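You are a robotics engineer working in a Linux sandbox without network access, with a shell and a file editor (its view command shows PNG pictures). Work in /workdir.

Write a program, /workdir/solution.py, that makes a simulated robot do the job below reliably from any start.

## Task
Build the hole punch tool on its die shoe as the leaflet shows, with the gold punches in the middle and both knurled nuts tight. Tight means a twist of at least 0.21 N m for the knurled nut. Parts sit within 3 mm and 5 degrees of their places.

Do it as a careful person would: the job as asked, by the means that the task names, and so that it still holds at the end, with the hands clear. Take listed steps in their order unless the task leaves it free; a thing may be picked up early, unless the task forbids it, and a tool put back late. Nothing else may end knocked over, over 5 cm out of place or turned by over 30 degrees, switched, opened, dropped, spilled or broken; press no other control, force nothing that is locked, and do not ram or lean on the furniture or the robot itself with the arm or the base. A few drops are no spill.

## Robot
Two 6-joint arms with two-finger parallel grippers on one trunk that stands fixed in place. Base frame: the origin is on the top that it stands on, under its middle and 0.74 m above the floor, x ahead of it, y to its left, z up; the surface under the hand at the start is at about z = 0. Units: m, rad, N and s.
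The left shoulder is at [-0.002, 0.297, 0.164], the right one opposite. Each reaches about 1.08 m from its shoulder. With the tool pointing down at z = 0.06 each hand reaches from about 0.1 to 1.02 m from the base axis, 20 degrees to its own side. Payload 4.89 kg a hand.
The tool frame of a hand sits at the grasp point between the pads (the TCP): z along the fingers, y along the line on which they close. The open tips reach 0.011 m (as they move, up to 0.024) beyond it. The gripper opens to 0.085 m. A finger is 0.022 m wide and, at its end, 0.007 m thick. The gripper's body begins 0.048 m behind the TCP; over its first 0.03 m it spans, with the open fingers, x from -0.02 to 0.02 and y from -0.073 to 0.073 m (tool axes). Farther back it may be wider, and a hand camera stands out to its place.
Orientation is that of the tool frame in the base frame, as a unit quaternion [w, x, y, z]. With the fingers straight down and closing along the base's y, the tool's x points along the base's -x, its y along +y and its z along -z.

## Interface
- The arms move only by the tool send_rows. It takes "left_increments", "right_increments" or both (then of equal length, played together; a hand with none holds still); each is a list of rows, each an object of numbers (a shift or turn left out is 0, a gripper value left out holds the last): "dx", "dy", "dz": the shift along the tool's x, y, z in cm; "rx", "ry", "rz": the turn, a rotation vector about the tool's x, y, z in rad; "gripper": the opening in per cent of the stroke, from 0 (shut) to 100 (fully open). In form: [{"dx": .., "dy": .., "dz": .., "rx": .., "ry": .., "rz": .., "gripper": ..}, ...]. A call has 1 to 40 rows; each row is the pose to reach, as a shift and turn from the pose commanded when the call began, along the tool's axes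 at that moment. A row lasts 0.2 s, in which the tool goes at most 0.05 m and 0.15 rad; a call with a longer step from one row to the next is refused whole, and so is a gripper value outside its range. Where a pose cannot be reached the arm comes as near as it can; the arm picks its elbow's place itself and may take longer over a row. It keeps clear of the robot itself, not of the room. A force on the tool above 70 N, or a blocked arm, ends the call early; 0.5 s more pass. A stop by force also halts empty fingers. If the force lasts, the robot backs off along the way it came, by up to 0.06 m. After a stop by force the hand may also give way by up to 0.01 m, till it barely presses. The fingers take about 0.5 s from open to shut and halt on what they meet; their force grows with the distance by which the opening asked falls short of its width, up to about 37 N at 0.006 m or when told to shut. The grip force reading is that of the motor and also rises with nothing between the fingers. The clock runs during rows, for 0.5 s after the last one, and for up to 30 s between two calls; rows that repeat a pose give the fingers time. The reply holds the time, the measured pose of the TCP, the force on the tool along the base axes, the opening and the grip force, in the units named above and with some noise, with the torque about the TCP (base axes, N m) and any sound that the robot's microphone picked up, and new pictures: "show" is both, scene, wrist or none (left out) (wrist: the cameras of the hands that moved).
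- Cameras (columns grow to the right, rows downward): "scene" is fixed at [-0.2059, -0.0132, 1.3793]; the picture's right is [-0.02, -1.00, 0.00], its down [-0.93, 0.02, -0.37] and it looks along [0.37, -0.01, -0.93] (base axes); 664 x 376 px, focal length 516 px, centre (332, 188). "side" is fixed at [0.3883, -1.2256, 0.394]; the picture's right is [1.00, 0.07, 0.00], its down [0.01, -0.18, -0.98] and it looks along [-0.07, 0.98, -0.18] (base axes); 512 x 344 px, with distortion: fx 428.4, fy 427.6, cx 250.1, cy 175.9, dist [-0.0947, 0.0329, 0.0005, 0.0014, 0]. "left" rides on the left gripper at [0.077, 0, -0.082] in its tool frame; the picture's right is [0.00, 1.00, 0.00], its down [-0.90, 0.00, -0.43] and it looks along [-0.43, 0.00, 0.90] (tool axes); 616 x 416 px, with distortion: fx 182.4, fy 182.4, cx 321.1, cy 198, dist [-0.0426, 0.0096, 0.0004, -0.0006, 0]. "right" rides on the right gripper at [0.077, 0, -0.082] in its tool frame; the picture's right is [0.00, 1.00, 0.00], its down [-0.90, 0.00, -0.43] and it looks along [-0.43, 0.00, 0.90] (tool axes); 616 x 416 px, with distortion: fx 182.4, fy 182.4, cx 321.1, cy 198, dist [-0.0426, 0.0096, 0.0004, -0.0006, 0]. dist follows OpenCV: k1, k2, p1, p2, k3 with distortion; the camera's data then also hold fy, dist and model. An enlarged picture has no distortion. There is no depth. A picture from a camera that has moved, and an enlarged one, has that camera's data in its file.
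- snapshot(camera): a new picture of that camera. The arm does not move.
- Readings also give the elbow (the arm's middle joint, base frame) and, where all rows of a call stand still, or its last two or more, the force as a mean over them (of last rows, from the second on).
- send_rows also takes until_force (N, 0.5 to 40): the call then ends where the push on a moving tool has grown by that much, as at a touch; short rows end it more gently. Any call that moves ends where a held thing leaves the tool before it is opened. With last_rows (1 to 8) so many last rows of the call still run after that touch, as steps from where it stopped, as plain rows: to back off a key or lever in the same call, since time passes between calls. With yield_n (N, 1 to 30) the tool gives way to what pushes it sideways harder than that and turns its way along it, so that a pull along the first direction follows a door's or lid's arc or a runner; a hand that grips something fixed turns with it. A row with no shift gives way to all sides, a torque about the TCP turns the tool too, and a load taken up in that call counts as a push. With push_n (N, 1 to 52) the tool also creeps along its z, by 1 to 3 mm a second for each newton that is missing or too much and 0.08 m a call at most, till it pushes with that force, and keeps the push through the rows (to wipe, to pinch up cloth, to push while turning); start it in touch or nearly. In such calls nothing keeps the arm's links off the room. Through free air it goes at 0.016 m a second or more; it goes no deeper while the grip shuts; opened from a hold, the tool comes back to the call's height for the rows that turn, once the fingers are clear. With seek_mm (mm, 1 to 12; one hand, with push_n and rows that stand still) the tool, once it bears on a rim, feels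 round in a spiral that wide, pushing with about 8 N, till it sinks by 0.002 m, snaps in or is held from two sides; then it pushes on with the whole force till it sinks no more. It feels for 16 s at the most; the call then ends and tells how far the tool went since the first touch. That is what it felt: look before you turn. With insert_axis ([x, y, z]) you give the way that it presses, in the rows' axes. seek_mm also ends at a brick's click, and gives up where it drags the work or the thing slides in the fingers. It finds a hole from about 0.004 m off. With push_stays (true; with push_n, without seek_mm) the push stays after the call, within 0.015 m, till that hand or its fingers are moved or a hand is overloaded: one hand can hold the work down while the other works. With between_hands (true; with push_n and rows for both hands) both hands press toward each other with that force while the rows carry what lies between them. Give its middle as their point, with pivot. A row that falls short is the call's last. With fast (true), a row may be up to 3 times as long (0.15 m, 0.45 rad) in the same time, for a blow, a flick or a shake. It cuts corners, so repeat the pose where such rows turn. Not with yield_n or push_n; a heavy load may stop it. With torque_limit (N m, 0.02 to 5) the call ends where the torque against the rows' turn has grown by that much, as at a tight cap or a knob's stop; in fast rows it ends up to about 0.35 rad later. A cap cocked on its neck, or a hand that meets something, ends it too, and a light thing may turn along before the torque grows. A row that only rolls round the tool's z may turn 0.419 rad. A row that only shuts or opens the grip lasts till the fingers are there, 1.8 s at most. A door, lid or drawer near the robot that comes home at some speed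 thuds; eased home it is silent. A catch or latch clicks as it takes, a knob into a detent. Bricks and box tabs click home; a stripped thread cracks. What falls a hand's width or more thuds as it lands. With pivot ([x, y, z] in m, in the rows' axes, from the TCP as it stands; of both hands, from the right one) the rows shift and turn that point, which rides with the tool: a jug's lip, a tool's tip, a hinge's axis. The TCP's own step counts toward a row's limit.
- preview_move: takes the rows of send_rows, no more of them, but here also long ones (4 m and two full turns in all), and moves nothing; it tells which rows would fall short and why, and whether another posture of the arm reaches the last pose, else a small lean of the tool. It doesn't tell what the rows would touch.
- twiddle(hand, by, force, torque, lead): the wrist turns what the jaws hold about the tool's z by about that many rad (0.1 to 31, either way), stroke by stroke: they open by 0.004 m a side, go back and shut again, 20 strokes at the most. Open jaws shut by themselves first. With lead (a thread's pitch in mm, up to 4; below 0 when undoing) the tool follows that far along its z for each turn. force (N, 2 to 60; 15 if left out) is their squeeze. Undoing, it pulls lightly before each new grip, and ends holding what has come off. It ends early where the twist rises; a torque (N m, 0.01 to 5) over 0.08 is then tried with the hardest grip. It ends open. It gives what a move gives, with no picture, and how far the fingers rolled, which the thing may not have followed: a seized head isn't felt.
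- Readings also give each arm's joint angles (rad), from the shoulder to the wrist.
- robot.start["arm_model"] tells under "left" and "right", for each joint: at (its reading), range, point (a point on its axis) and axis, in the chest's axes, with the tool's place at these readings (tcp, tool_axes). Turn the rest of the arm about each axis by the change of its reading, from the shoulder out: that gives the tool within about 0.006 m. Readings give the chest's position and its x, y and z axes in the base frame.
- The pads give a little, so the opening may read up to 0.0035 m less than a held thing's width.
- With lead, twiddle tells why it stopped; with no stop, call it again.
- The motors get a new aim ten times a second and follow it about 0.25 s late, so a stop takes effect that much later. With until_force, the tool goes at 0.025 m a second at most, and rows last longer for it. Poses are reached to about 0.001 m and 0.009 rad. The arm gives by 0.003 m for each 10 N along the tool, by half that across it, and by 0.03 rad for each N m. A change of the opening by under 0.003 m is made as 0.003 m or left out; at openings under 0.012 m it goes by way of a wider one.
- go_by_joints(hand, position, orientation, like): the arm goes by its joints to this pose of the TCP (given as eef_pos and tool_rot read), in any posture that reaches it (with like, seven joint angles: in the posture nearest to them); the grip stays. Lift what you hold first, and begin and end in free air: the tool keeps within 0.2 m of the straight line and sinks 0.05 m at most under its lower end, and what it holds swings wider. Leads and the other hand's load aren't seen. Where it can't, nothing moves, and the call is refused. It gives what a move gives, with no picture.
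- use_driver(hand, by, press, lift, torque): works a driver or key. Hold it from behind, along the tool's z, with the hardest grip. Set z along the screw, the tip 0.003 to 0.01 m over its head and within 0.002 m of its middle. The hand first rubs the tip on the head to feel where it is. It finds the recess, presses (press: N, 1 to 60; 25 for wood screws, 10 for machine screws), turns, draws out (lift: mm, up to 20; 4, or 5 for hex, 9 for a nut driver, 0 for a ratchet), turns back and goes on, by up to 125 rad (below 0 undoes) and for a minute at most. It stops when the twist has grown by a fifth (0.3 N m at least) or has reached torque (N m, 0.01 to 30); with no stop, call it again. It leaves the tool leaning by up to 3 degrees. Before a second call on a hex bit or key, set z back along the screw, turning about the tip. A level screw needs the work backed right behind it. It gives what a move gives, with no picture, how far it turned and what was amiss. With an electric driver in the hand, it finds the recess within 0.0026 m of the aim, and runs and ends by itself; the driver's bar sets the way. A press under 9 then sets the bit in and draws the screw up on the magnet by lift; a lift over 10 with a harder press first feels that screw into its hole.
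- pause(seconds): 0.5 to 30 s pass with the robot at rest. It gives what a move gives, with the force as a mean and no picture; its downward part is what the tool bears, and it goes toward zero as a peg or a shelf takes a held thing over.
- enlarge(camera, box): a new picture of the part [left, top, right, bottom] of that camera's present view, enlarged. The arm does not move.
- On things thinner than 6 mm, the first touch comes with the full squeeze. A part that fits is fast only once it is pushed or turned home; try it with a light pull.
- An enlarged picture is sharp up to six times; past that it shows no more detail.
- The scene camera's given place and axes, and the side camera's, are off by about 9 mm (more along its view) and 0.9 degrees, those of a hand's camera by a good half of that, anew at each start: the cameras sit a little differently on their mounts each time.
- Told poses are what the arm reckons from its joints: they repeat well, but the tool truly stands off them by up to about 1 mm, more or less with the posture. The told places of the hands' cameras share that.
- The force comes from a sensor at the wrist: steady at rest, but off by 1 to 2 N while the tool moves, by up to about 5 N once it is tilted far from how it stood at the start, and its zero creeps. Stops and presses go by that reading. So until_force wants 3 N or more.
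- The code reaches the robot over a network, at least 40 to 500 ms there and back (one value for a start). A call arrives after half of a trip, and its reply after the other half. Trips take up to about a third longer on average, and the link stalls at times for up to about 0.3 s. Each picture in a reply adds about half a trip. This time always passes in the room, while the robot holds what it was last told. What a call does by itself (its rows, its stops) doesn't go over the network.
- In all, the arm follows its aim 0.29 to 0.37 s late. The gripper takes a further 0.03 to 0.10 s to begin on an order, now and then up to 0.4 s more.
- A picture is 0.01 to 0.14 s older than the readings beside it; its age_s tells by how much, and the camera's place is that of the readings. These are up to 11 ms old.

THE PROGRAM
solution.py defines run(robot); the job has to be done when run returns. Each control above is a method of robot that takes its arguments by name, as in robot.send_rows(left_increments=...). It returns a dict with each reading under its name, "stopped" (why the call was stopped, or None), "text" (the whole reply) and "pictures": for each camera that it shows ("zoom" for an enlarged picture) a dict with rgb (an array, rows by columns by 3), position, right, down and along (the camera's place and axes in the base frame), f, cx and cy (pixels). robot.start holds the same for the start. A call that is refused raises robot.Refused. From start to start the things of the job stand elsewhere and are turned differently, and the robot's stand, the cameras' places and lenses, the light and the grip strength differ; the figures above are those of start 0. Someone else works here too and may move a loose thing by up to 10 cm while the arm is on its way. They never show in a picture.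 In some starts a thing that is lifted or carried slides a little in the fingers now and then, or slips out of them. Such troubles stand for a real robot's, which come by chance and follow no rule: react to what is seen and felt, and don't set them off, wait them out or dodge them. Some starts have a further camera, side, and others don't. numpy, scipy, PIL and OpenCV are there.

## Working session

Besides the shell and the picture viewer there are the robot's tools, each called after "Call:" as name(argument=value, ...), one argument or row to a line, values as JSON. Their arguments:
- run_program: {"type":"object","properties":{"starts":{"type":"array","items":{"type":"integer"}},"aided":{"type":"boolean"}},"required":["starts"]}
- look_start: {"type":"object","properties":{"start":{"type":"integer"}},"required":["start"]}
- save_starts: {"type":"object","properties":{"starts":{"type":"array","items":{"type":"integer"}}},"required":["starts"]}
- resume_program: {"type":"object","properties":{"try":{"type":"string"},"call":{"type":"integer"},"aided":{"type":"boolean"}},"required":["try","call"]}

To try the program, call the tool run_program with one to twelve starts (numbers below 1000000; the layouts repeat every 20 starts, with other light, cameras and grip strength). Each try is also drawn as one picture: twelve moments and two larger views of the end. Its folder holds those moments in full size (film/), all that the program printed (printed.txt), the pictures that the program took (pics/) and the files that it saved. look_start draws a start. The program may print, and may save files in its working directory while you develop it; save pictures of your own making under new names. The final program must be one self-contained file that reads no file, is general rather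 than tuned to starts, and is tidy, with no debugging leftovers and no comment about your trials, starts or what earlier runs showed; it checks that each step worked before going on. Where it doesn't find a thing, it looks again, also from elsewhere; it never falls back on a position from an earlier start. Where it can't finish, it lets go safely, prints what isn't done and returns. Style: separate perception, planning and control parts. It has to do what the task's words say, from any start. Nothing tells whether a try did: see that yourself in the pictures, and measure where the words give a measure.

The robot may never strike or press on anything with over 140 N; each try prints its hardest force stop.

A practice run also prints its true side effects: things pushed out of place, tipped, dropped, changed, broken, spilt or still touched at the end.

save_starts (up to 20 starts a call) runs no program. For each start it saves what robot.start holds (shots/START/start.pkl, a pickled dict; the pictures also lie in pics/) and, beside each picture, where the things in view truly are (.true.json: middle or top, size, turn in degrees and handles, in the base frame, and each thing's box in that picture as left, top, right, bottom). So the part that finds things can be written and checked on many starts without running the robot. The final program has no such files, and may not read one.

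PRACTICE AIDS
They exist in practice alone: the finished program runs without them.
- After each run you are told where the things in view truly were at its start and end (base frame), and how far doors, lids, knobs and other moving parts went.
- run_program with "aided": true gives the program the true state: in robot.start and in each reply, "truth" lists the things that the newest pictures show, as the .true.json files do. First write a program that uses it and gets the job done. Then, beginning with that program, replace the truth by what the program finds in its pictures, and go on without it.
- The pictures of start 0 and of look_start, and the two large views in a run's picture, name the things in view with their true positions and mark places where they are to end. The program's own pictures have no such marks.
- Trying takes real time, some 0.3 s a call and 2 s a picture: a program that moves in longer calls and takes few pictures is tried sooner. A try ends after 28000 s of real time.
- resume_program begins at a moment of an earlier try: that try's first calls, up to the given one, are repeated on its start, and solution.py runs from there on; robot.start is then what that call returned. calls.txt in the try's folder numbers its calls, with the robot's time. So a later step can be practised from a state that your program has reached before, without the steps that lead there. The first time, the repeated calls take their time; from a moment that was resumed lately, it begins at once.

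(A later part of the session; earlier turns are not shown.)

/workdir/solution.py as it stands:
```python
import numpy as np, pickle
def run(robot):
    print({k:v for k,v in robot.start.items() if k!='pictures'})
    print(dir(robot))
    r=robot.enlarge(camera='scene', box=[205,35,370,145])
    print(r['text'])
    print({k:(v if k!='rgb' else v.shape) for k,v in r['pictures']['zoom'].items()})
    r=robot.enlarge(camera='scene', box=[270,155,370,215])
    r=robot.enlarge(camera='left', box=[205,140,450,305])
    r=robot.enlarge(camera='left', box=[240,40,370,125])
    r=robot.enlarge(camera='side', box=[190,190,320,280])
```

View /workdir/pics/lay0.png

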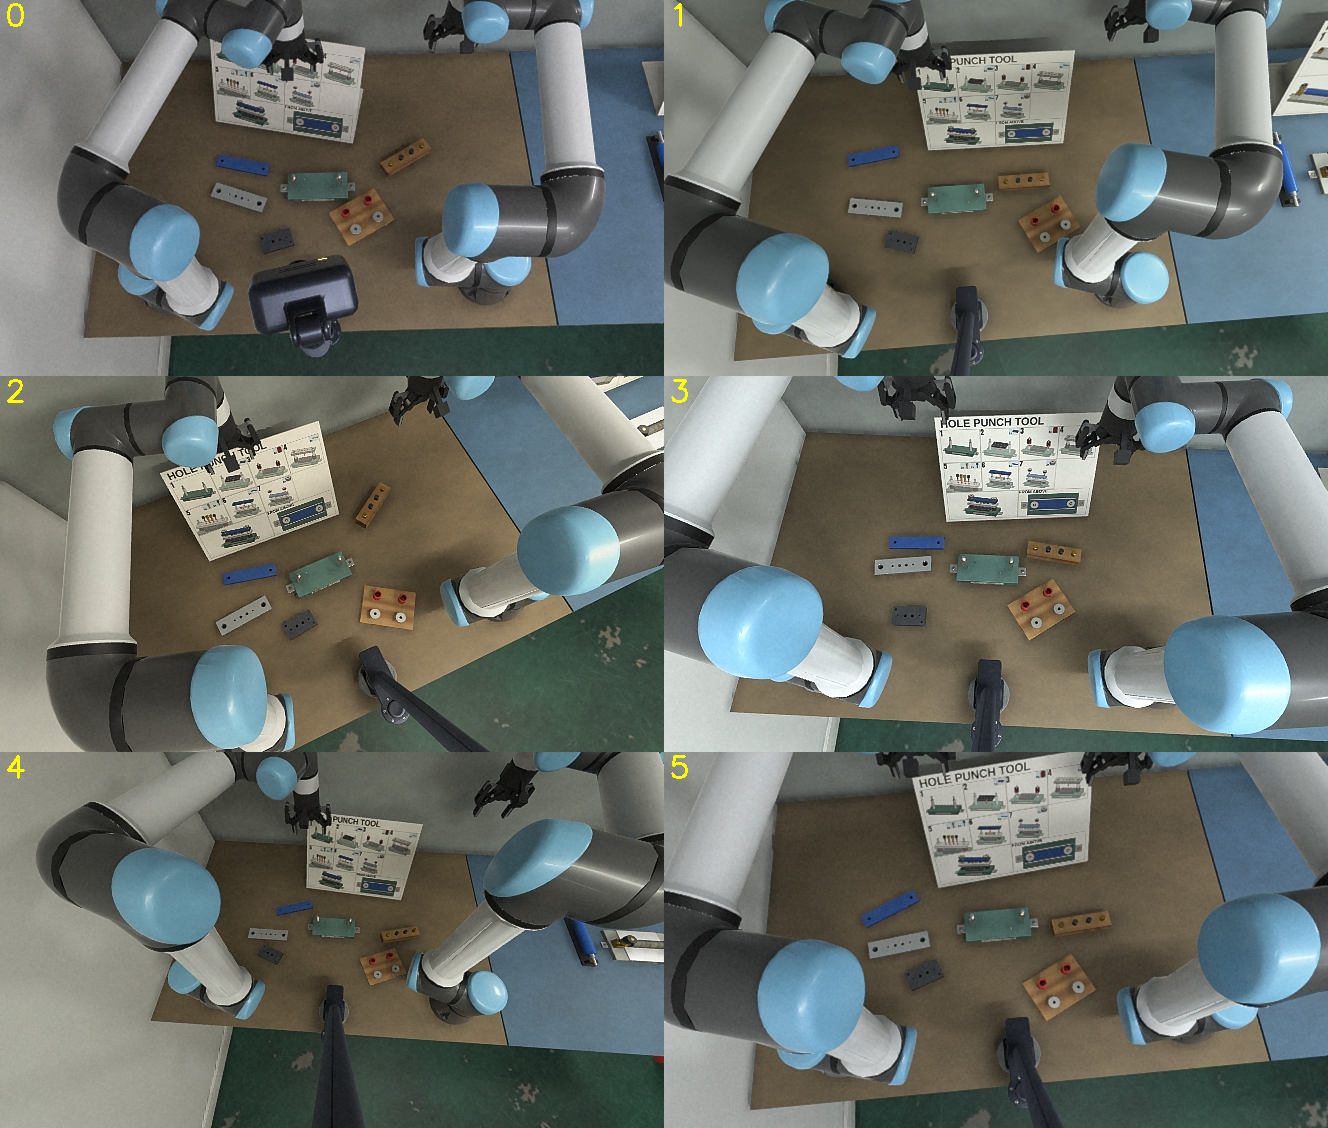

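View /workdir/pics/lay6.png

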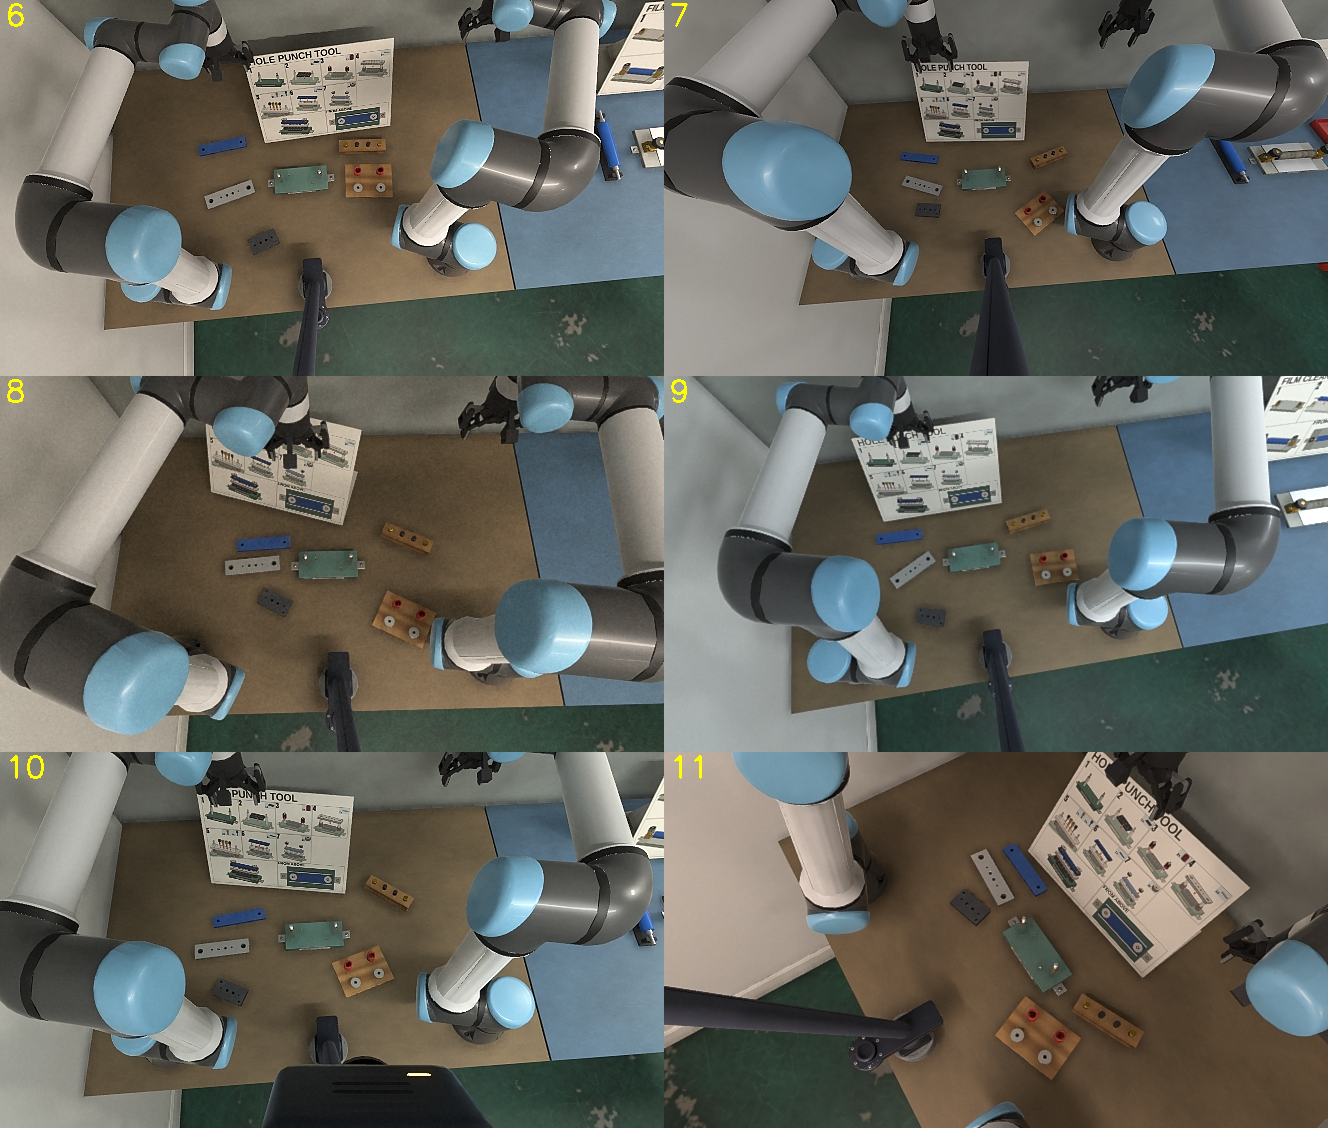

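View /workdir/pics/lay12.png

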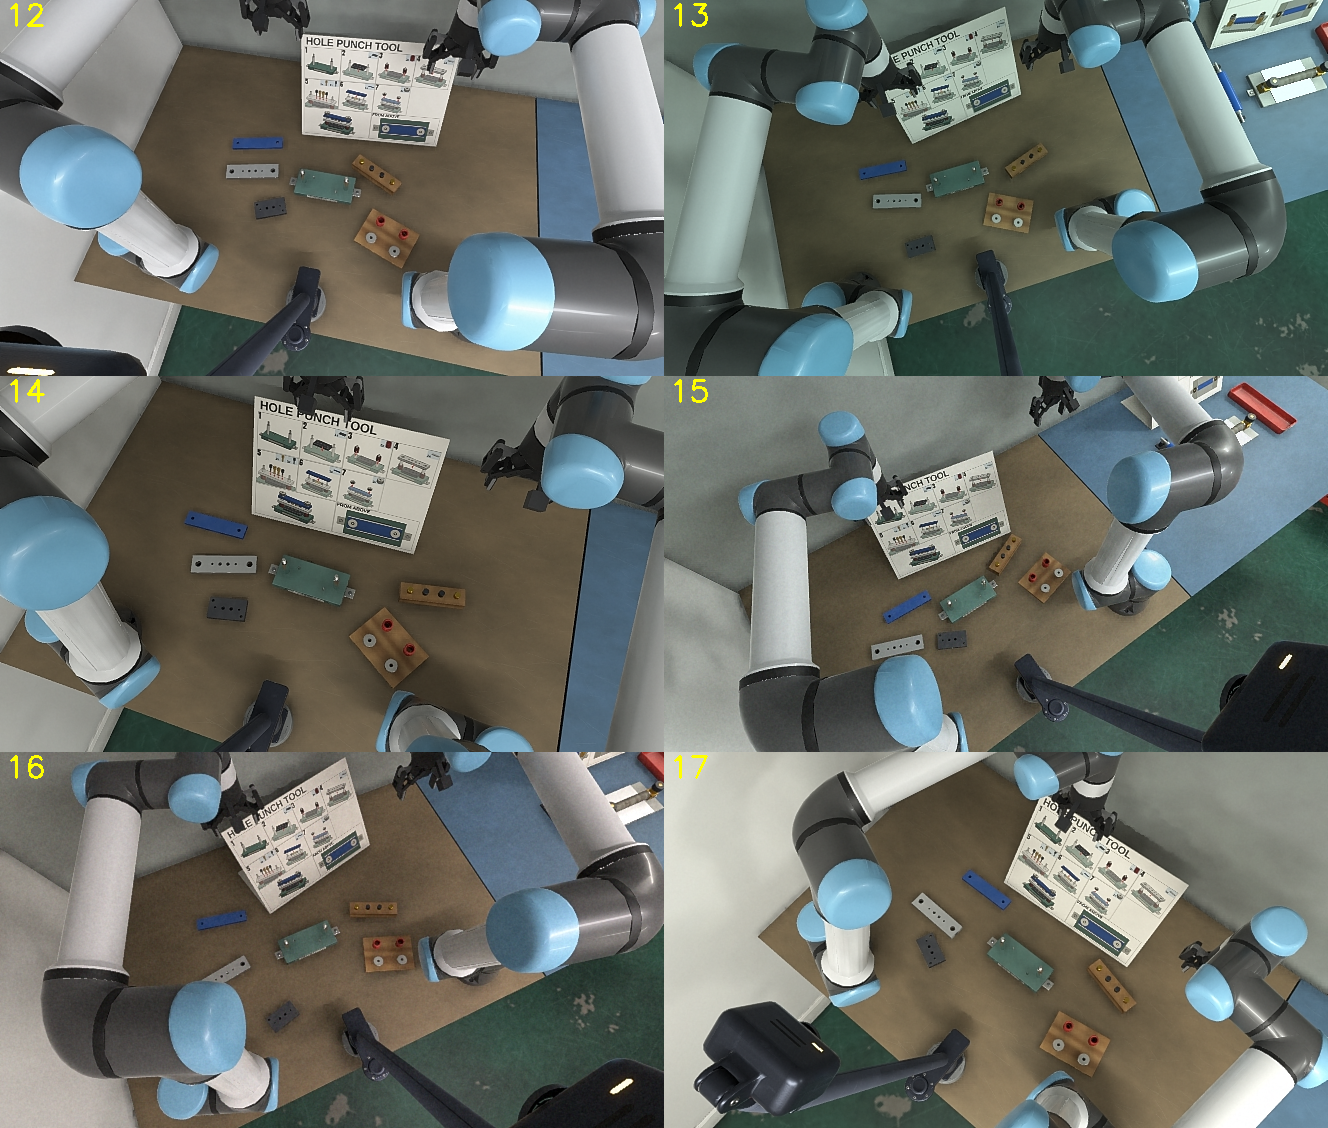

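```bash
cd /workdir; mkdir -p dev; cat > dev/base.py <<'EOF'
import numpy as np, pickle, time
from scipy.spatial.transform import Rotation as Rot
def pose_of(r,h):
    T=np.eye(4); q=r[h+'_tool_rot']; T[:3,:3]=Rot.from_quat([q[1],q[2],q[3],q[0]]).as_matrix(); T[:3,3]=r[h+'_eef_pos']; return T
def down(p,yaw=0,tilt=0,side=0):
    T=np.eye(4); T[:3,:3]=Rot.from_euler('z',yaw).as_matrix()@np.diag([-1.,1,-1])@Rot.from_euler('y',tilt).as_matrix()@Rot.from_euler('x',side).as_matrix(); T[:3,3]=p; return T
class Arm:
    def __init__(s,robot,h): s.r=robot; s.h=h; s.last=robot.start
    @property
    def T(s): return pose_of(s.last,s.h)
    def go(s,T,grip=None,step=0.04,hold=1,**kw):
        D=np.linalg.inv(s.T)@T; d=D[:3,3]; rv=Rot.from_matrix(D[:3,:3]).as_rotvec()
        n=int(max(1,np.ceil(np.linalg.norm(d)/step),np.ceil(np.linalg.norm(rv)/0.13)))
        rows=[]
        for i in list(range(1,n+1))+[n]*hold:
            a=i/n; row=dict(zip(('dx','dy','dz','rx','ry','rz'),[float(v) for v in np.r_[d*a*100,rv*a]]))
            if grip is not None: row['gripper']=grip
            rows.append(row)
        s.last=s.r.send_rows(**{s.h+'_increments':rows},**kw)
        E=np.linalg.inv(T)@s.T
        print(s.h,'t',s.last['clock'],'err mm',(E[:3,3]*1000).round(1),'mrad',(Rot.from_matrix(E[:3,:3]).as_rotvec()*1000).round(1),s.last['stopped'],s.last[s.h+'_joint angles'],s.last[s.h+'_contact_force'])
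        return s.last
EOF
cat dev/base.py > solution.py; cat >> solution.py <<'EOF'
def run(robot):
    L=Arm(robot,'left'); R=Arm(robot,'right')
    log=[]
    def snap(a,boxes=()):
        r=robot.snapshot(camera=a.h); log.append(r)
        for b in boxes: log.append(robot.enlarge(camera=a.h,box=b))
    print(robot.snapshot(camera='left')['text'])
    L.go(down([0.36,0.25,0.25],0)); snap(L)
    # straight-down camera views of each plate
    for c,yaw in (([0.174,0.135],-75),([0.304,0.244],-110),([0.405,0.237],-104),([0.335,0.02],-90)):
        y=np.radians(yaw+90)
        T=down([0,0,0],y,0.445); cam=T[:3,:3]@[0.077,0,-0.082]
        T[:3,3]=np.array([c[0],c[1],0.20 if yaw!=-90 else 0.22])-cam
        print(T)
        L.go(T); L.go(T); snap(L,[[221,131,421,266]])
    L.go(down([0.35,0.3,0.25],0))
    for c,yaw in (([0.238,-0.10],-61),([0.411,-0.236],-60),([0.335,0.02],-90)):
        y=np.radians(yaw+90)
        T=down([0,0,0],y,0.445); cam=T[:3,:3]@[0.077,0,-0.082]
        T[:3,3]=np.array([c[0],c[1],0.22])-cam
        R.go(T); R.go(T); snap(R,[[221,131,421,266]])
    pickle.dump(log,open('log.pkl','wb'))
EOF
python3 - <<'EOF'
import sys; sys.path.insert(0,'dev')
from base import *
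for t in (0.445,-0.445):
    T=down([0,0,0],0,t); print(T[:3,:3]@[-0.43,0,0.9], T[:3,:3]@[0.077,0,-0.082])
EOF
```

```text
[ 7.10493850e-04  0.00000000e+00 -9.97446487e-01] [-0.03420348  0.          0.10715933]
[ 0.77553468  0.         -0.62725271] [-0.10479857  0.          0.04086882]
```

Call:
run_program(
  starts=[0],
)

```text
start 0: the program ran to its end; ended at 34 s after 32 calls; force stops 0; side effects: none; picture: runs/003_start0/film.png
truly, at the start (base frame, m): black die plate middle [0.174, 0.135, 0.006], turned -75.0 degrees; silver guide plate middle [0.304, 0.244, 0.006], turned -110.0 degrees; blue head plate middle [0.405, 0.237, 0.005], turned -104.0 degrees; thin black punch middle [0.402, -0.221, 0.024], turned -60.0 degrees; thick gold punch middle [0.439, -0.283, 0.024], turned -60.0 degrees; thick gold punch middle [0.384, -0.19, 0.024], turned -60.0 degrees; thin black punch middle [0.42, -0.252, 0.024], turned -60.0 degrees; red die spring middle [0.244, -0.057, 0.023], turned -61.0 degrees; red die spring middle [0.279, -0.12, 0.023], turned -61.0 degrees; knurled nut middle [0.197, -0.083, 0.017], turned -61.0 degrees; knurled nut middle [0.231, -0.146, 0.017], turned -61.0 degrees; leaflet middle [0.604, 0.099, 0.133], turned -102.0 degrees; punch block middle [0.411, -0.236, 0.015], turned -60.0 degrees
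truly, at the end (base frame, m): black die plate middle [0.174, 0.135, 0.006], turned -75.0 degrees; silver guide plate middle [0.304, 0.244, 0.006], turned -110.0 degrees; blue head plate middle [0.405, 0.237, 0.005], turned -104.0 degrees; thin black punch middle [0.402, -0.221, 0.024], turned -60.0 degrees; thick gold punch middle [0.439, -0.283, 0.024], turned -60.0 degrees; thick gold punch middle [0.384, -0.19, 0.024], turned -60.0 degrees; thin black punch middle [0.42, -0.252, 0.024], turned -60.0 degrees; red die spring middle [0.244, -0.057, 0.023], turned -61.0 degrees; red die spring middle [0.279, -0.12, 0.023], turned -61.0 degrees; knurled nut middle [0.197, -0.083, 0.017], turned -61.0 degrees; knurled nut middle [0.231, -0.146, 0.017], turned -61.0 degrees; parts board middle [0.239, -0.101, 0.011], turned -61.0 degrees; leaflet middle [0.604, 0.099, 0.133], turned -102.0 degrees; punch block middle [0.411, -0.236, 0.015], turned -60.0 degrees
d [-3.4 -1.9 -0.1] None [0.398, -0.197, 0.0, 2.409, 1.848, 1.307, 0.609] [1.3, -0.5, 0.8]
left t 6.5 err mm [ 0.3 -0.3 -0.9] mrad [-1.9 -1.6  2.2] None [0.4, -0.197, 0.0, 2.405, 1.848, 1.306, 0.611] [0.3, -0.5, 0.4]
[[-0.84817658  0.34202014 -0.40449809  0.33614075]
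 [ 0.30871103  0.93969262  0.14722527  0.23230172]
 [ 0.43045788  0.         -0.90261067  0.09284067]
 [ 0.          0.          0.          1.        ]]
left t 9.2 err mm [0.1 0.9 1.2] mrad [ 9.8  4.  -0.4] None [0.22, 0.024, 0.0, 2.192, 1.772, 1.62, -0.117] [0.6, -1.2, 0.0]
left t 10.4 err mm [ 0.4 -0.2  0.3] mrad [-3.5 -2.1 -1.7] None [0.229, 0.023, 0.0, 2.19, 1.773, 1.627, -0.108] [0.9, -1.0, -0.3]
[[-0.87579927  0.2419219  -0.41767144  0.43818749]
 [ 0.21836128  0.97029573  0.10413719  0.22872543]
 [ 0.43045788  0.         -0.90261067  0.09284067]
 [ 0.          0.          0.          1.        ]]
left t 12.5 err mm [-0.8 -0.5  0.2] mrad [ 2.9 -2.5  3. ] None [0.166, 0.229, 0.0, 1.95, 1.737, 1.602, -0.073] [0.7, -0.8, -0.1]
left t 13.7 err mm [-0.4  0.4  0.3] mrad [-6.1  0.7 -1.1] None [0.168, 0.23, 0.0, 1.95, 1.737, 1.609, -0.068] [0.4, -1.0, -0.1]
[[-0.90261067  0.         -0.43045788  0.36920348]
 [ 0.          1.          0.          0.02      ]
 [ 0.43045788  0.         -0.90261067  0.11284067]
 [ 0.          0.          0.          1.        ]]
left t 16.5 err mm [ 0.5 -0.2 -1.1] mrad [-0.4  0.8  2. ] None [0.534, 0.309, 0.0, 1.792, 1.71, 1.349, 0.489] [1.2, -0.6, -0.1]
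left t 17.7 err mm [-0.1 -0.3 -0.1] mrad [2.  2.8 0.4] None [0.534, 0.311, 0.0, 1.794, 1.714, 1.349, 0.489] [1.2, -0.7, 0.1]
left t 20.9 err mm [ 1.1  0.1 -0.2] mrad [ 2.  2. -4.] None [-0.051, -0.508, 0.0, 2.189, 1.679, 1.569, -0.045] [-0.1, -0.3, -0.3]
right t 24.1 err mm [ 0.9 -0.4  0.3] mrad [ 3.  -0.5  3.4] None [0.635, 0.117, 0.0, 2.026, 1.7, 1.517, 0.12] [-0.8, -0.4, 0.1]
right t 25.2 err mm [-0.6  0.3 -0.7] mrad [ 1.1  6.9 -5.9] None [0.635, 0.124, 0.0, 2.018, 1.693, 1.515, 0.11] [-0.4, -0.7, -0.2]
right t 28.0 err mm [ 0.4 -0.3  0.8] mrad [-6.9 -2.   3.7] None [0.236, 0.218, 0.0, 1.906, 1.696, 1.686, -0.258] [-0.3, -0.5, -0.1]
right t 29.2 err mm [ 0.9 -0.1 -0.1] mrad [-0.9 -1.1 -5.3] None [0.237, 0.216, 0.0, 1.906, 1.695, 1.689, -0.264] [-0.5, -0.1, -0.2]
right t 32.1 err mm [-0.8  0.3  1.1] mrad [ 3.9 -3.5  0.9] None [0.595, 0.372, 0.0, 1.712, 1.71, 1.332, 0.55] [0.7, -0.4, 0.0]
right t 33.4 err mm [-0.5  0.5  0.3] mrad [ 3.9 -3.5  0.9] None [0.595, 0.372, 0.0, 1.712, 1.709, 1.332, 0.55] [0.2, -0.4, -0.6]
```

```bash
cd /workdir; ls runs/003_start0/ runs/003_start0/pics; head -20 runs/003_start0/printed.txt; cat runs/003_start0/calls.txt; cd runs/003_start0/pics; python3 - <<'EOF'
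import cv2,glob,numpy as np
z=[cv2.imread(f) for f in sorted(glob.glob('*zoom.png'))]
w=[cv2.imread(f) for f in sorted(glob.glob('0[0-9][1-9]_left.png'))]
cv2.imwrite('/workdir/pics/a.png',np.vstack([np.hstack(z[0:2]),np.hstack(z[2:4])]))
cv2.imwrite('/workdir/pics/b.png',np.vstack([np.hstack(z[4:6]),np.hstack([z[6],w[0]])]))
EOF
```

```text
runs/003_start0/:
calls.txt
film
film.png
log.pkl
pics
printed.txt
solution.py

runs/003_start0/pics:
000_left.json
000_left.png
000_right.json
000_right.png
000_scene.json
000_scene.png
000_side.json
000_side.png
001_left.json
001_left.png
003_left.json
003_left.png
007_left.json
007_left.png
008_zoom.json
008_zoom.png
012_left.json
012_left.png
013_zoom.json
013_zoom.png
016_left.json
016_left.png
017_zoom.json
017_zoom.png
021_left.json
021_left.png
022_zoom.json
022_zoom.png
027_right.json
027_right.png
028_zoom.json
028_zoom.png
032_right.json
032_right.png
033_zoom.json
033_zoom.png
036_right.json
036_right.png
037_zoom.json
037_zoom.png
taken
left t 2.6 err mm [ 0.5 -0.5  0.3] mrad [ 2. -2.  0.] None [0.117, -0.412, 0.0, 2.142, 1.731, 1.569, 0.117] [0.9, -0.1, -0.1]
[[-0.87185495 -0.25881905 -0.41579038  0.20703802]
 [-0.23361283  0.96592583 -0.1114107   0.14385251]
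 [ 0.43045788  0.         -0.90261067  0.09284067]
 [ 0.          0.          0.          1.        ]]
left t 5.3 err mm [-0.1  0.9  0.1] mrad [-3.4 -1.9 -0.1] None [0.398, -0.197, 0.0, 2.409, 1.848, 1.307, 0.609] [1.3, -0.5, 0.8]
left t 6.5 err mm [ 0.3 -0.3 -0.9] mrad [-1.9 -1.6  2.2] None [0.4, -0.197, 0.0, 2.405, 1.848, 1.306, 0.611] [0.3, -0.5, 0.4]
[[-0.84817658  0.34202014 -0.40449809  0.33614075]
 [ 0.30871103  0.93969262  0.14722527  0.23230172]
 [ 0.43045788  0.         -0.90261067  0.09284067]
 [ 0.          0.          0.          1.        ]]
left t 9.2 err mm [0.1 0.9 1.2] mrad [ 9.8  4.  -0.4] None [0.22, 0.024, 0.0, 2.192, 1.772, 1.62, -0.117] [0.6, -1.2, 0.0]
left t 10.4 err mm [ 0.4 -0.2  0.3] mrad [-3.5 -2.1 -1.7] None [0.229, 0.023, 0.0, 2.19, 1.773, 1.627, -0.108] [0.9, -1.0, -0.3]
[[-0.87579927  0.2419219  -0.41767144  0.43818749]
 [ 0.21836128  0.97029573  0.10413719  0.22872543]
 [ 0.43045788  0.         -0.90261067  0.09284067]
 [ 0.          0.          0.          1.        ]]
left t 12.5 err mm [-0.8 -0.5  0.2] mrad [ 2.9 -2.5  3. ] None [0.166, 0.229, 0.0, 1.95, 1.737, 1.602, -0.073] [0.7, -0.8, -0.1]
left t 13.7 err mm [-0.4  0.4  0.3] mrad [-6.1  0.7 -1.1] None [0.168, 0.23, 0.0, 1.95, 1.737, 1.609, -0.068] [0.4, -1.0, -0.1]
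1 0.1 s snapshot
2 2.6 s send_rows
3 2.8 s snapshot
4 5.3 s send_rows
5 6.5 s send_rows
6 6.7 s snapshot
7 7.0 s enlarge
8 9.2 s send_rows
9 10.4 s send_rows
10 10.6 s snapshot
11 10.8 s enlarge
12 12.5 s send_rows
13 13.7 s send_rows
14 13.9 s snapshot
15 14.2 s enlarge
16 16.5 s send_rows
17 17.7 s send_rows
18 17.9 s snapshot
19 18.2 s enlarge
20 20.9 s send_rows
21 24.1 s send_rows
22 25.2 s send_rows
23 25.4 s snapshot
24 25.7 s enlarge
25 28.0 s send_rows
26 29.2 s send_rows
27 29.4 s snapshot
28 29.6 s enlarge
29 32.1 s send_rows
30 33.4 s send_rows
31 33.5 s snapshot
32 33.8 s enlargeTraceback (most recent call last):
  File "<stdin>", line 5, in <module>
    return _nx.concatenate(arrs, 1, dtype=dtype, casting=casting)
           ~~~~~~~~~~~~~~~^^^^^^^^^^^^^^^^^^^^^^^^^^^^^^^^^^^^^^^
ValueError: all the input array dimensions except for the concatenation axis must match exactly, but along dimension 0, the array at index 0 has size 417 and the array at index 1 has size 416
```

View /workdir/pics/a.png

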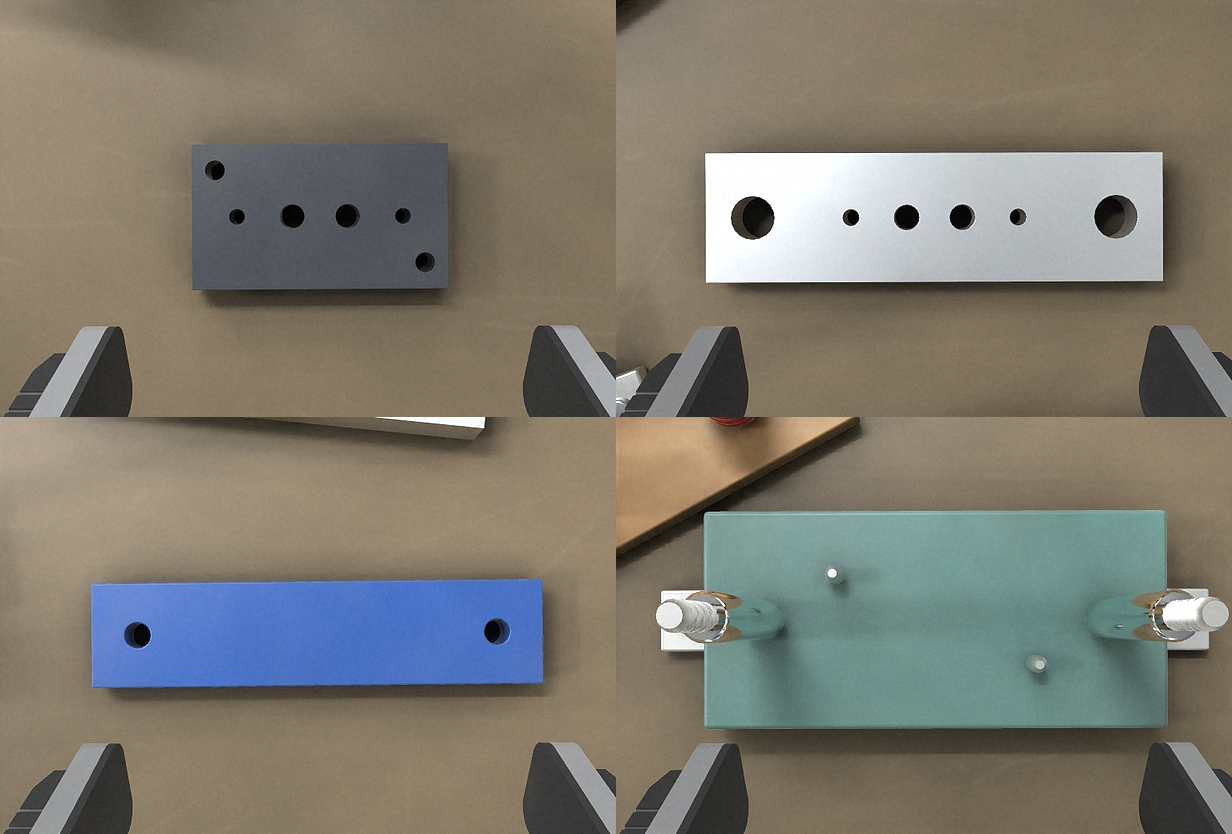

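View /workdir/pics/b.png

```text
The path /workdir/pics/b.png does not exist. Please provide a valid path.
```

```bash
cd /workdir; cat > dev/mont.py <<'EOF'
import cv2,sys,numpy as np,os
def mont(files,out,cols=2,scale=1.0,label=True):
    ims=[]
    for f in files:
        im=cv2.imread(f) if isinstance(f,str) else f.copy()
        if scale!=1: im=cv2.resize(im,None,fx=scale,fy=scale,interpolation=cv2.INTER_AREA if scale<1 else cv2.INTER_CUBIC)
        if label and isinstance(f,str): cv2.putText(im,os.path.basename(f)[:-4],(3,14),0,0.5,(0,255,255),1)
        ims.append(im)
    H=max(i.shape[0] for i in ims); W=max(i.shape[1] for i in ims)
    rows=(len(ims)+cols-1)//cols
    o=np.zeros((rows*H,cols*W,3),np.uint8)
    for k,i in enumerate(ims): o[k//cols*H:k//cols*H+i.shape[0],k%cols*W:k%cols*W+i.shape[1]]=i
    cv2.imwrite(out,o)
if __name__=='__main__':
    mont(sys.argv[4:],sys.argv[1],int(sys.argv[2]),float(sys.argv[3]))
EOF
P=runs/003_start0/pics; python3 dev/mont.py pics/b.png 2 1 $P/028_zoom.png $P/033_zoom.png $P/037_zoom.png $P/003_left.png; cat $P/037_zoom.json; cat $P/036_right.json
```

```text
{"position": [0.335, 0.0204, 0.2187], "right": [0.0016, 1.0, -0.0019], "down": [1.0, -0.0016, 0.0052], "along": [0.0052, -0.0019, -1.0], "f": 551.8, "cx": 307.7, "cy": 207.1, "age_s": 0.025}{"position": [0.335, 0.0204, 0.2187], "right": [0.0016, 1.0, -0.0019], "down": [1.0, -0.0016, 0.0052], "along": [0.0052, -0.0019, -1.0], "f": 182.4, "cx": 321.1, "cy": 198.0, "fy": 182.4, "dist": [-0.0426, 0.0096, 0.0004, -0.0006, 0], "model": "radial", "age_s": 0.035}
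```

View /workdir/pics/b.png

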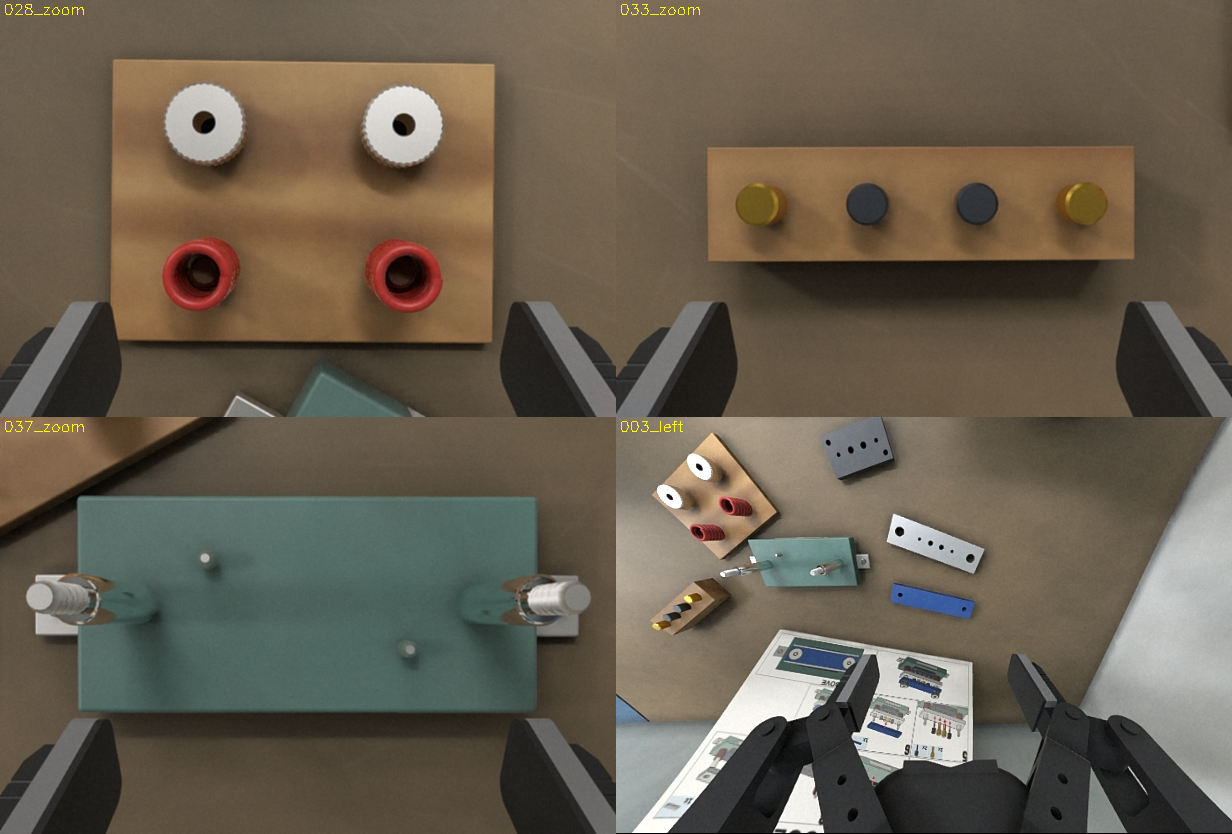

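```bash
cd /workdir; cat dev/base.py > solution.py; cat >> solution.py <<'EOF'
CAM=np.array([0.077,0,-0.082])
def view(target,dist,yaw,lean,side=0):
    T=down([0,0,0],yaw,0.445-lean,side); al=T[:3,:3]@[-0.4305,0,0.9026]
    T[:3,3]=np.array(target)-dist*al-T[:3,:3]@CAM
    return T
def run(robot):
    L=Arm(robot,'left'); R=Arm(robot,'right')
    log=[]
    def snap(a,boxes=()):
        for b in boxes:
            r=robot.enlarge(camera=a.h,box=b); r['hand']=a.h; r['last']=a.last; log.append(r)
    L.go(down([0.335,0.02,0.2],np.pi/2))
    for ax in ('dx','dy','dz'):
      for sgn in (1,-1):
        for i in range(8):
            r=robot.send_rows(left_increments=[{ax:0.02*sgn}])
            print(ax,sgn,r['clock'],r['left_eef_pos'],r['left_tool_rot'],r['left_joint angles'])
    for i in range(3):
        r=robot.pause(seconds=0.5); print(r['clock'],r['left_eef_pos'],r['left_tool_rot'],r['left_joint angles'],r['left_contact_force'],r['left_ft_torque'])
    L.last=r
    c=[0.335,0.02,0.04]
    for yaw,lean,side,d in ((0,0,0,0.22),(0,0.445,0,0.22),(0,0.9,0,0.22),(0.8,0.445,0,0.22),(1.57,0.445,0,0.24),(1.57,0,0,0.24),(1.57,0.2,0.3,0.24),(-0.8,0.445,0,0.22),(-1.57,0.445,0,0.24),(-1.57,0,0,0.24),(-1.57,0.2,0.3,0.24),(0,0,0,0.32)):
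        L.go(view(c,d,yaw,lean,side)); snap(L,[[211,123,431,272]])
        if lean==0.9: snap(L,[[240,140,343,210],[300,140,403,210]])
    L.go(down([0.35,0.3,0.25],0))
    for yaw,lean,side,d in ((0,0,0,0.22),(0,0.445,0,0.22),(0.8,0.445,0,0.22),(1.57,0.445,0,0.24),(1.57,0,0,0.24),(1.57,0.2,0.3,0.24),(-0.8,0.445,0,0.22),(-1.57,0.445,0,0.24),(-1.57,0,0,0.24),(-1.57,0.2,0.3,0.24),(0,0,0,0.32)):
        R.go(view(c,d,yaw,lean,side)); snap(R,[[211,123,431,272]])
    for b in ([225,195,311,253],[185,205,271,263]):
        r=robot.enlarge(camera='side',box=b)
    pickle.dump(log,open('log.pkl','wb'))
EOF
```

```text
(no output)
```

Call:
run_program(
  starts=[0],
)

```text
start 0: the program ran to its end; ended at 121 s after 103 calls; force stops 0; side effects: none; picture: runs/004_start0/film.png
truly, at the start (base frame, m): black die plate middle [0.174, 0.135, 0.006], turned -75.0 degrees; silver guide plate middle [0.304, 0.244, 0.006], turned -110.0 degrees; blue head plate middle [0.405, 0.237, 0.005], turned -104.0 degrees; thin black punch middle [0.402, -0.221, 0.024], turned -60.0 degrees; thick gold punch middle [0.439, -0.283, 0.024], turned -60.0 degrees; thick gold punch middle [0.384, -0.19, 0.024], turned -60.0 degrees; thin black punch middle [0.42, -0.252, 0.024], turned -60.0 degrees; red die spring middle [0.244, -0.057, 0.023], turned -61.0 degrees; red die spring middle [0.279, -0.12, 0.023], turned -61.0 degrees; knurled nut middle [0.197, -0.083, 0.017], turned -61.0 degrees; knurled nut middle [0.231, -0.146, 0.017], turned -61.0 degrees; leaflet middle [0.604, 0.099, 0.133], turned -102.0 degrees; punch block middle [0.411, -0.236, 0.015], turned -60.0 degrees
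truly, at the end (base frame, m): black die plate middle [0.174, 0.135, 0.006], turned -75.0 degrees; silver guide plate middle [0.304, 0.244, 0.006], turned -110.0 degrees; blue head plate middle [0.405, 0.237, 0.005], turned -104.0 degrees; thin black punch middle [0.402, -0.221, 0.024], turned -60.0 degrees; thick gold punch middle [0.439, -0.283, 0.024], turned -60.0 degrees; thick gold punch middle [0.384, -0.19, 0.024], turned -60.0 degrees; thin black punch middle [0.42, -0.252, 0.024], turned -60.0 degrees; red die spring middle [0.244, -0.057, 0.023], turned -61.0 degrees; red die spring middle [0.279, -0.12, 0.023], turned -61.0 degrees; knurled nut middle [0.197, -0.083, 0.017], turned -61.0 degrees; knurled nut middle [0.231, -0.146, 0.017], turned -61.0 degrees; leaflet middle [0.604, 0.099, 0.133], turned -102.0 degrees; parts board middle [0.239, -0.101, 0.011], turned -61.0 degrees; punch block middle [0.411, -0.236, 0.015], turned -60.0 degrees
, 0.086, 0.0, 1.937, 2.023, 1.573, 2.3] [-0.3, 0.4, 0.2]
left t 70.8 err mm [ 0.9  0.3 -0.5] mrad [ 2.5 -3.1  2.7] None [0.403, -0.176, 0.0, 2.307, 2.316, 1.166, 2.009] [-0.3, 0.7, 0.1]
left t 72.7 err mm [-0.3 -0.3 -0. ] mrad [-5.   1.2 -1.9] None [0.75, -0.147, 0.0, 2.332, 2.566, 1.599, 2.353] [0.0, 1.6, 0.6]
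left t 77.7 err mm [-0.5  0.4  0.2] mrad [-5.2 -2.1 -2.6] None [0.686, 0.014, 0.0, 2.065, 2.082, 1.576, -0.112] [0.3, 0.3, 0.3]
left t 80.2 err mm [-0.4 -0.6 -0.2] mrad [ 1.4 -4.2  0.8] None [0.642, -0.021, 0.0, 2.046, 2.026, 1.566, -0.929] [0.4, -0.2, -0.7]
left t 82.3 err mm [-0.6 -0.5  1. ] mrad [-0.8  4.1 -3.7] None [0.876, 0.314, 0.0, 1.632, 1.592, 1.852, -0.641] [1.0, -0.6, -0.2]
left t 84.2 err mm [ 0.4  0.7 -0.9] mrad [ 2.6 -0.6  3.8] None [0.648, 0.304, 0.0, 1.621, 1.539, 1.574, -0.888] [0.8, -1.6, 0.2]
left t 87.9 err mm [0.  0.1 0.4] mrad [ 0.4 -3.5 -2. ] None [0.534, 0.19, 0.0, 1.566, 1.37, 1.351, 0.492] [1.0, -1.2, -0.7]
left t 90.7 err mm [ 0.1 -0.4  0.3] mrad [0. 0. 0.] None [-0.047, -0.504, 0.0, 2.189, 1.684, 1.571, -0.047] [0.5, -0.2, -0.2]
right t 93.9 err mm [0.3 0.  0.4] mrad [2.  4.7 0.4] None [0.593, 0.332, 0.0, 1.655, 1.604, 1.326, 0.545] [-0.2, -1.2, -0.5]
right t 96.0 err mm [-0.4 -0.2 -0.4] mrad [ 0. -2. -2.] None [0.775, 0.112, 0.0, 1.957, 2.07, 1.573, 0.773] [0.2, 0.2, 0.1]
right t 98.7 err mm [ 0.3 -0.2 -0. ] mrad [-1.8 -0.8  0.7] None [0.747, 0.093, 0.0, 1.981, 2.073, 1.569, -0.052] [-0.4, 0.9, -0.2]
right t 101.2 err mm [-0.1  0.3  0.3] mrad [ 1.4 -4.2  2. ] None [0.712, 0.059, 0.0, 1.965, 2.028, 1.569, -0.855] [-0.2, 0.1, 0.2]
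right t 103.3 err mm [-0.   0.3 -0.2] mrad [ 3.4  2.8 -1.5] None [0.918, 0.394, 0.0, 1.513, 1.543, 1.84, -0.604] [-1.0, -0.3, 0.9]
right t 105.1 err mm [0.1 0.4 0.1] mrad [-0.1 -0.6  4.8] None [0.998, 0.154, 0.0, 1.909, 2.025, 1.953, -0.597] [0.0, 0.5, 0.9]
right t 110.2 err mm [-0.4 -0.2 -0.3] mrad [ 4.5  0.3 -0.7] None [0.785, 0.145, 0.0, 1.916, 2.056, 1.571, 1.585] [0.0, 0.0, -0.2]
right t 112.7 err mm [0.3 0.6 0.1] mrad [ 4.2 -4.2 -2. ] None [0.787, 0.168, 0.0, 1.84, 2.004, 1.571, 2.356] [-1.0, 0.1, 0.2]
right t 114.8 err mm [ 0.7 -1.   0.1] mrad [-6.3  1.4 -5. ] None [0.501, -0.091, 0.0, 2.253, 2.393, 1.185, 2.112] [-0.1, 1.2, -0.5]
right t 116.6 err mm [-0.9  0.6  0.4] mrad [-1.7  6.3  2.3] None [0.522, 0.169, 0.0, 1.861, 1.883, 1.211, 2.032] [-0.6, 0.1, -1.1]
right t 120.3 err mm [-0.5  0.5 -0.3] mrad [ 3.3  2.8 -5.4] None [0.593, 0.265, 0.0, 1.475, 1.358, 1.328, 0.541] [0.1, -0.6, -1.2]
```

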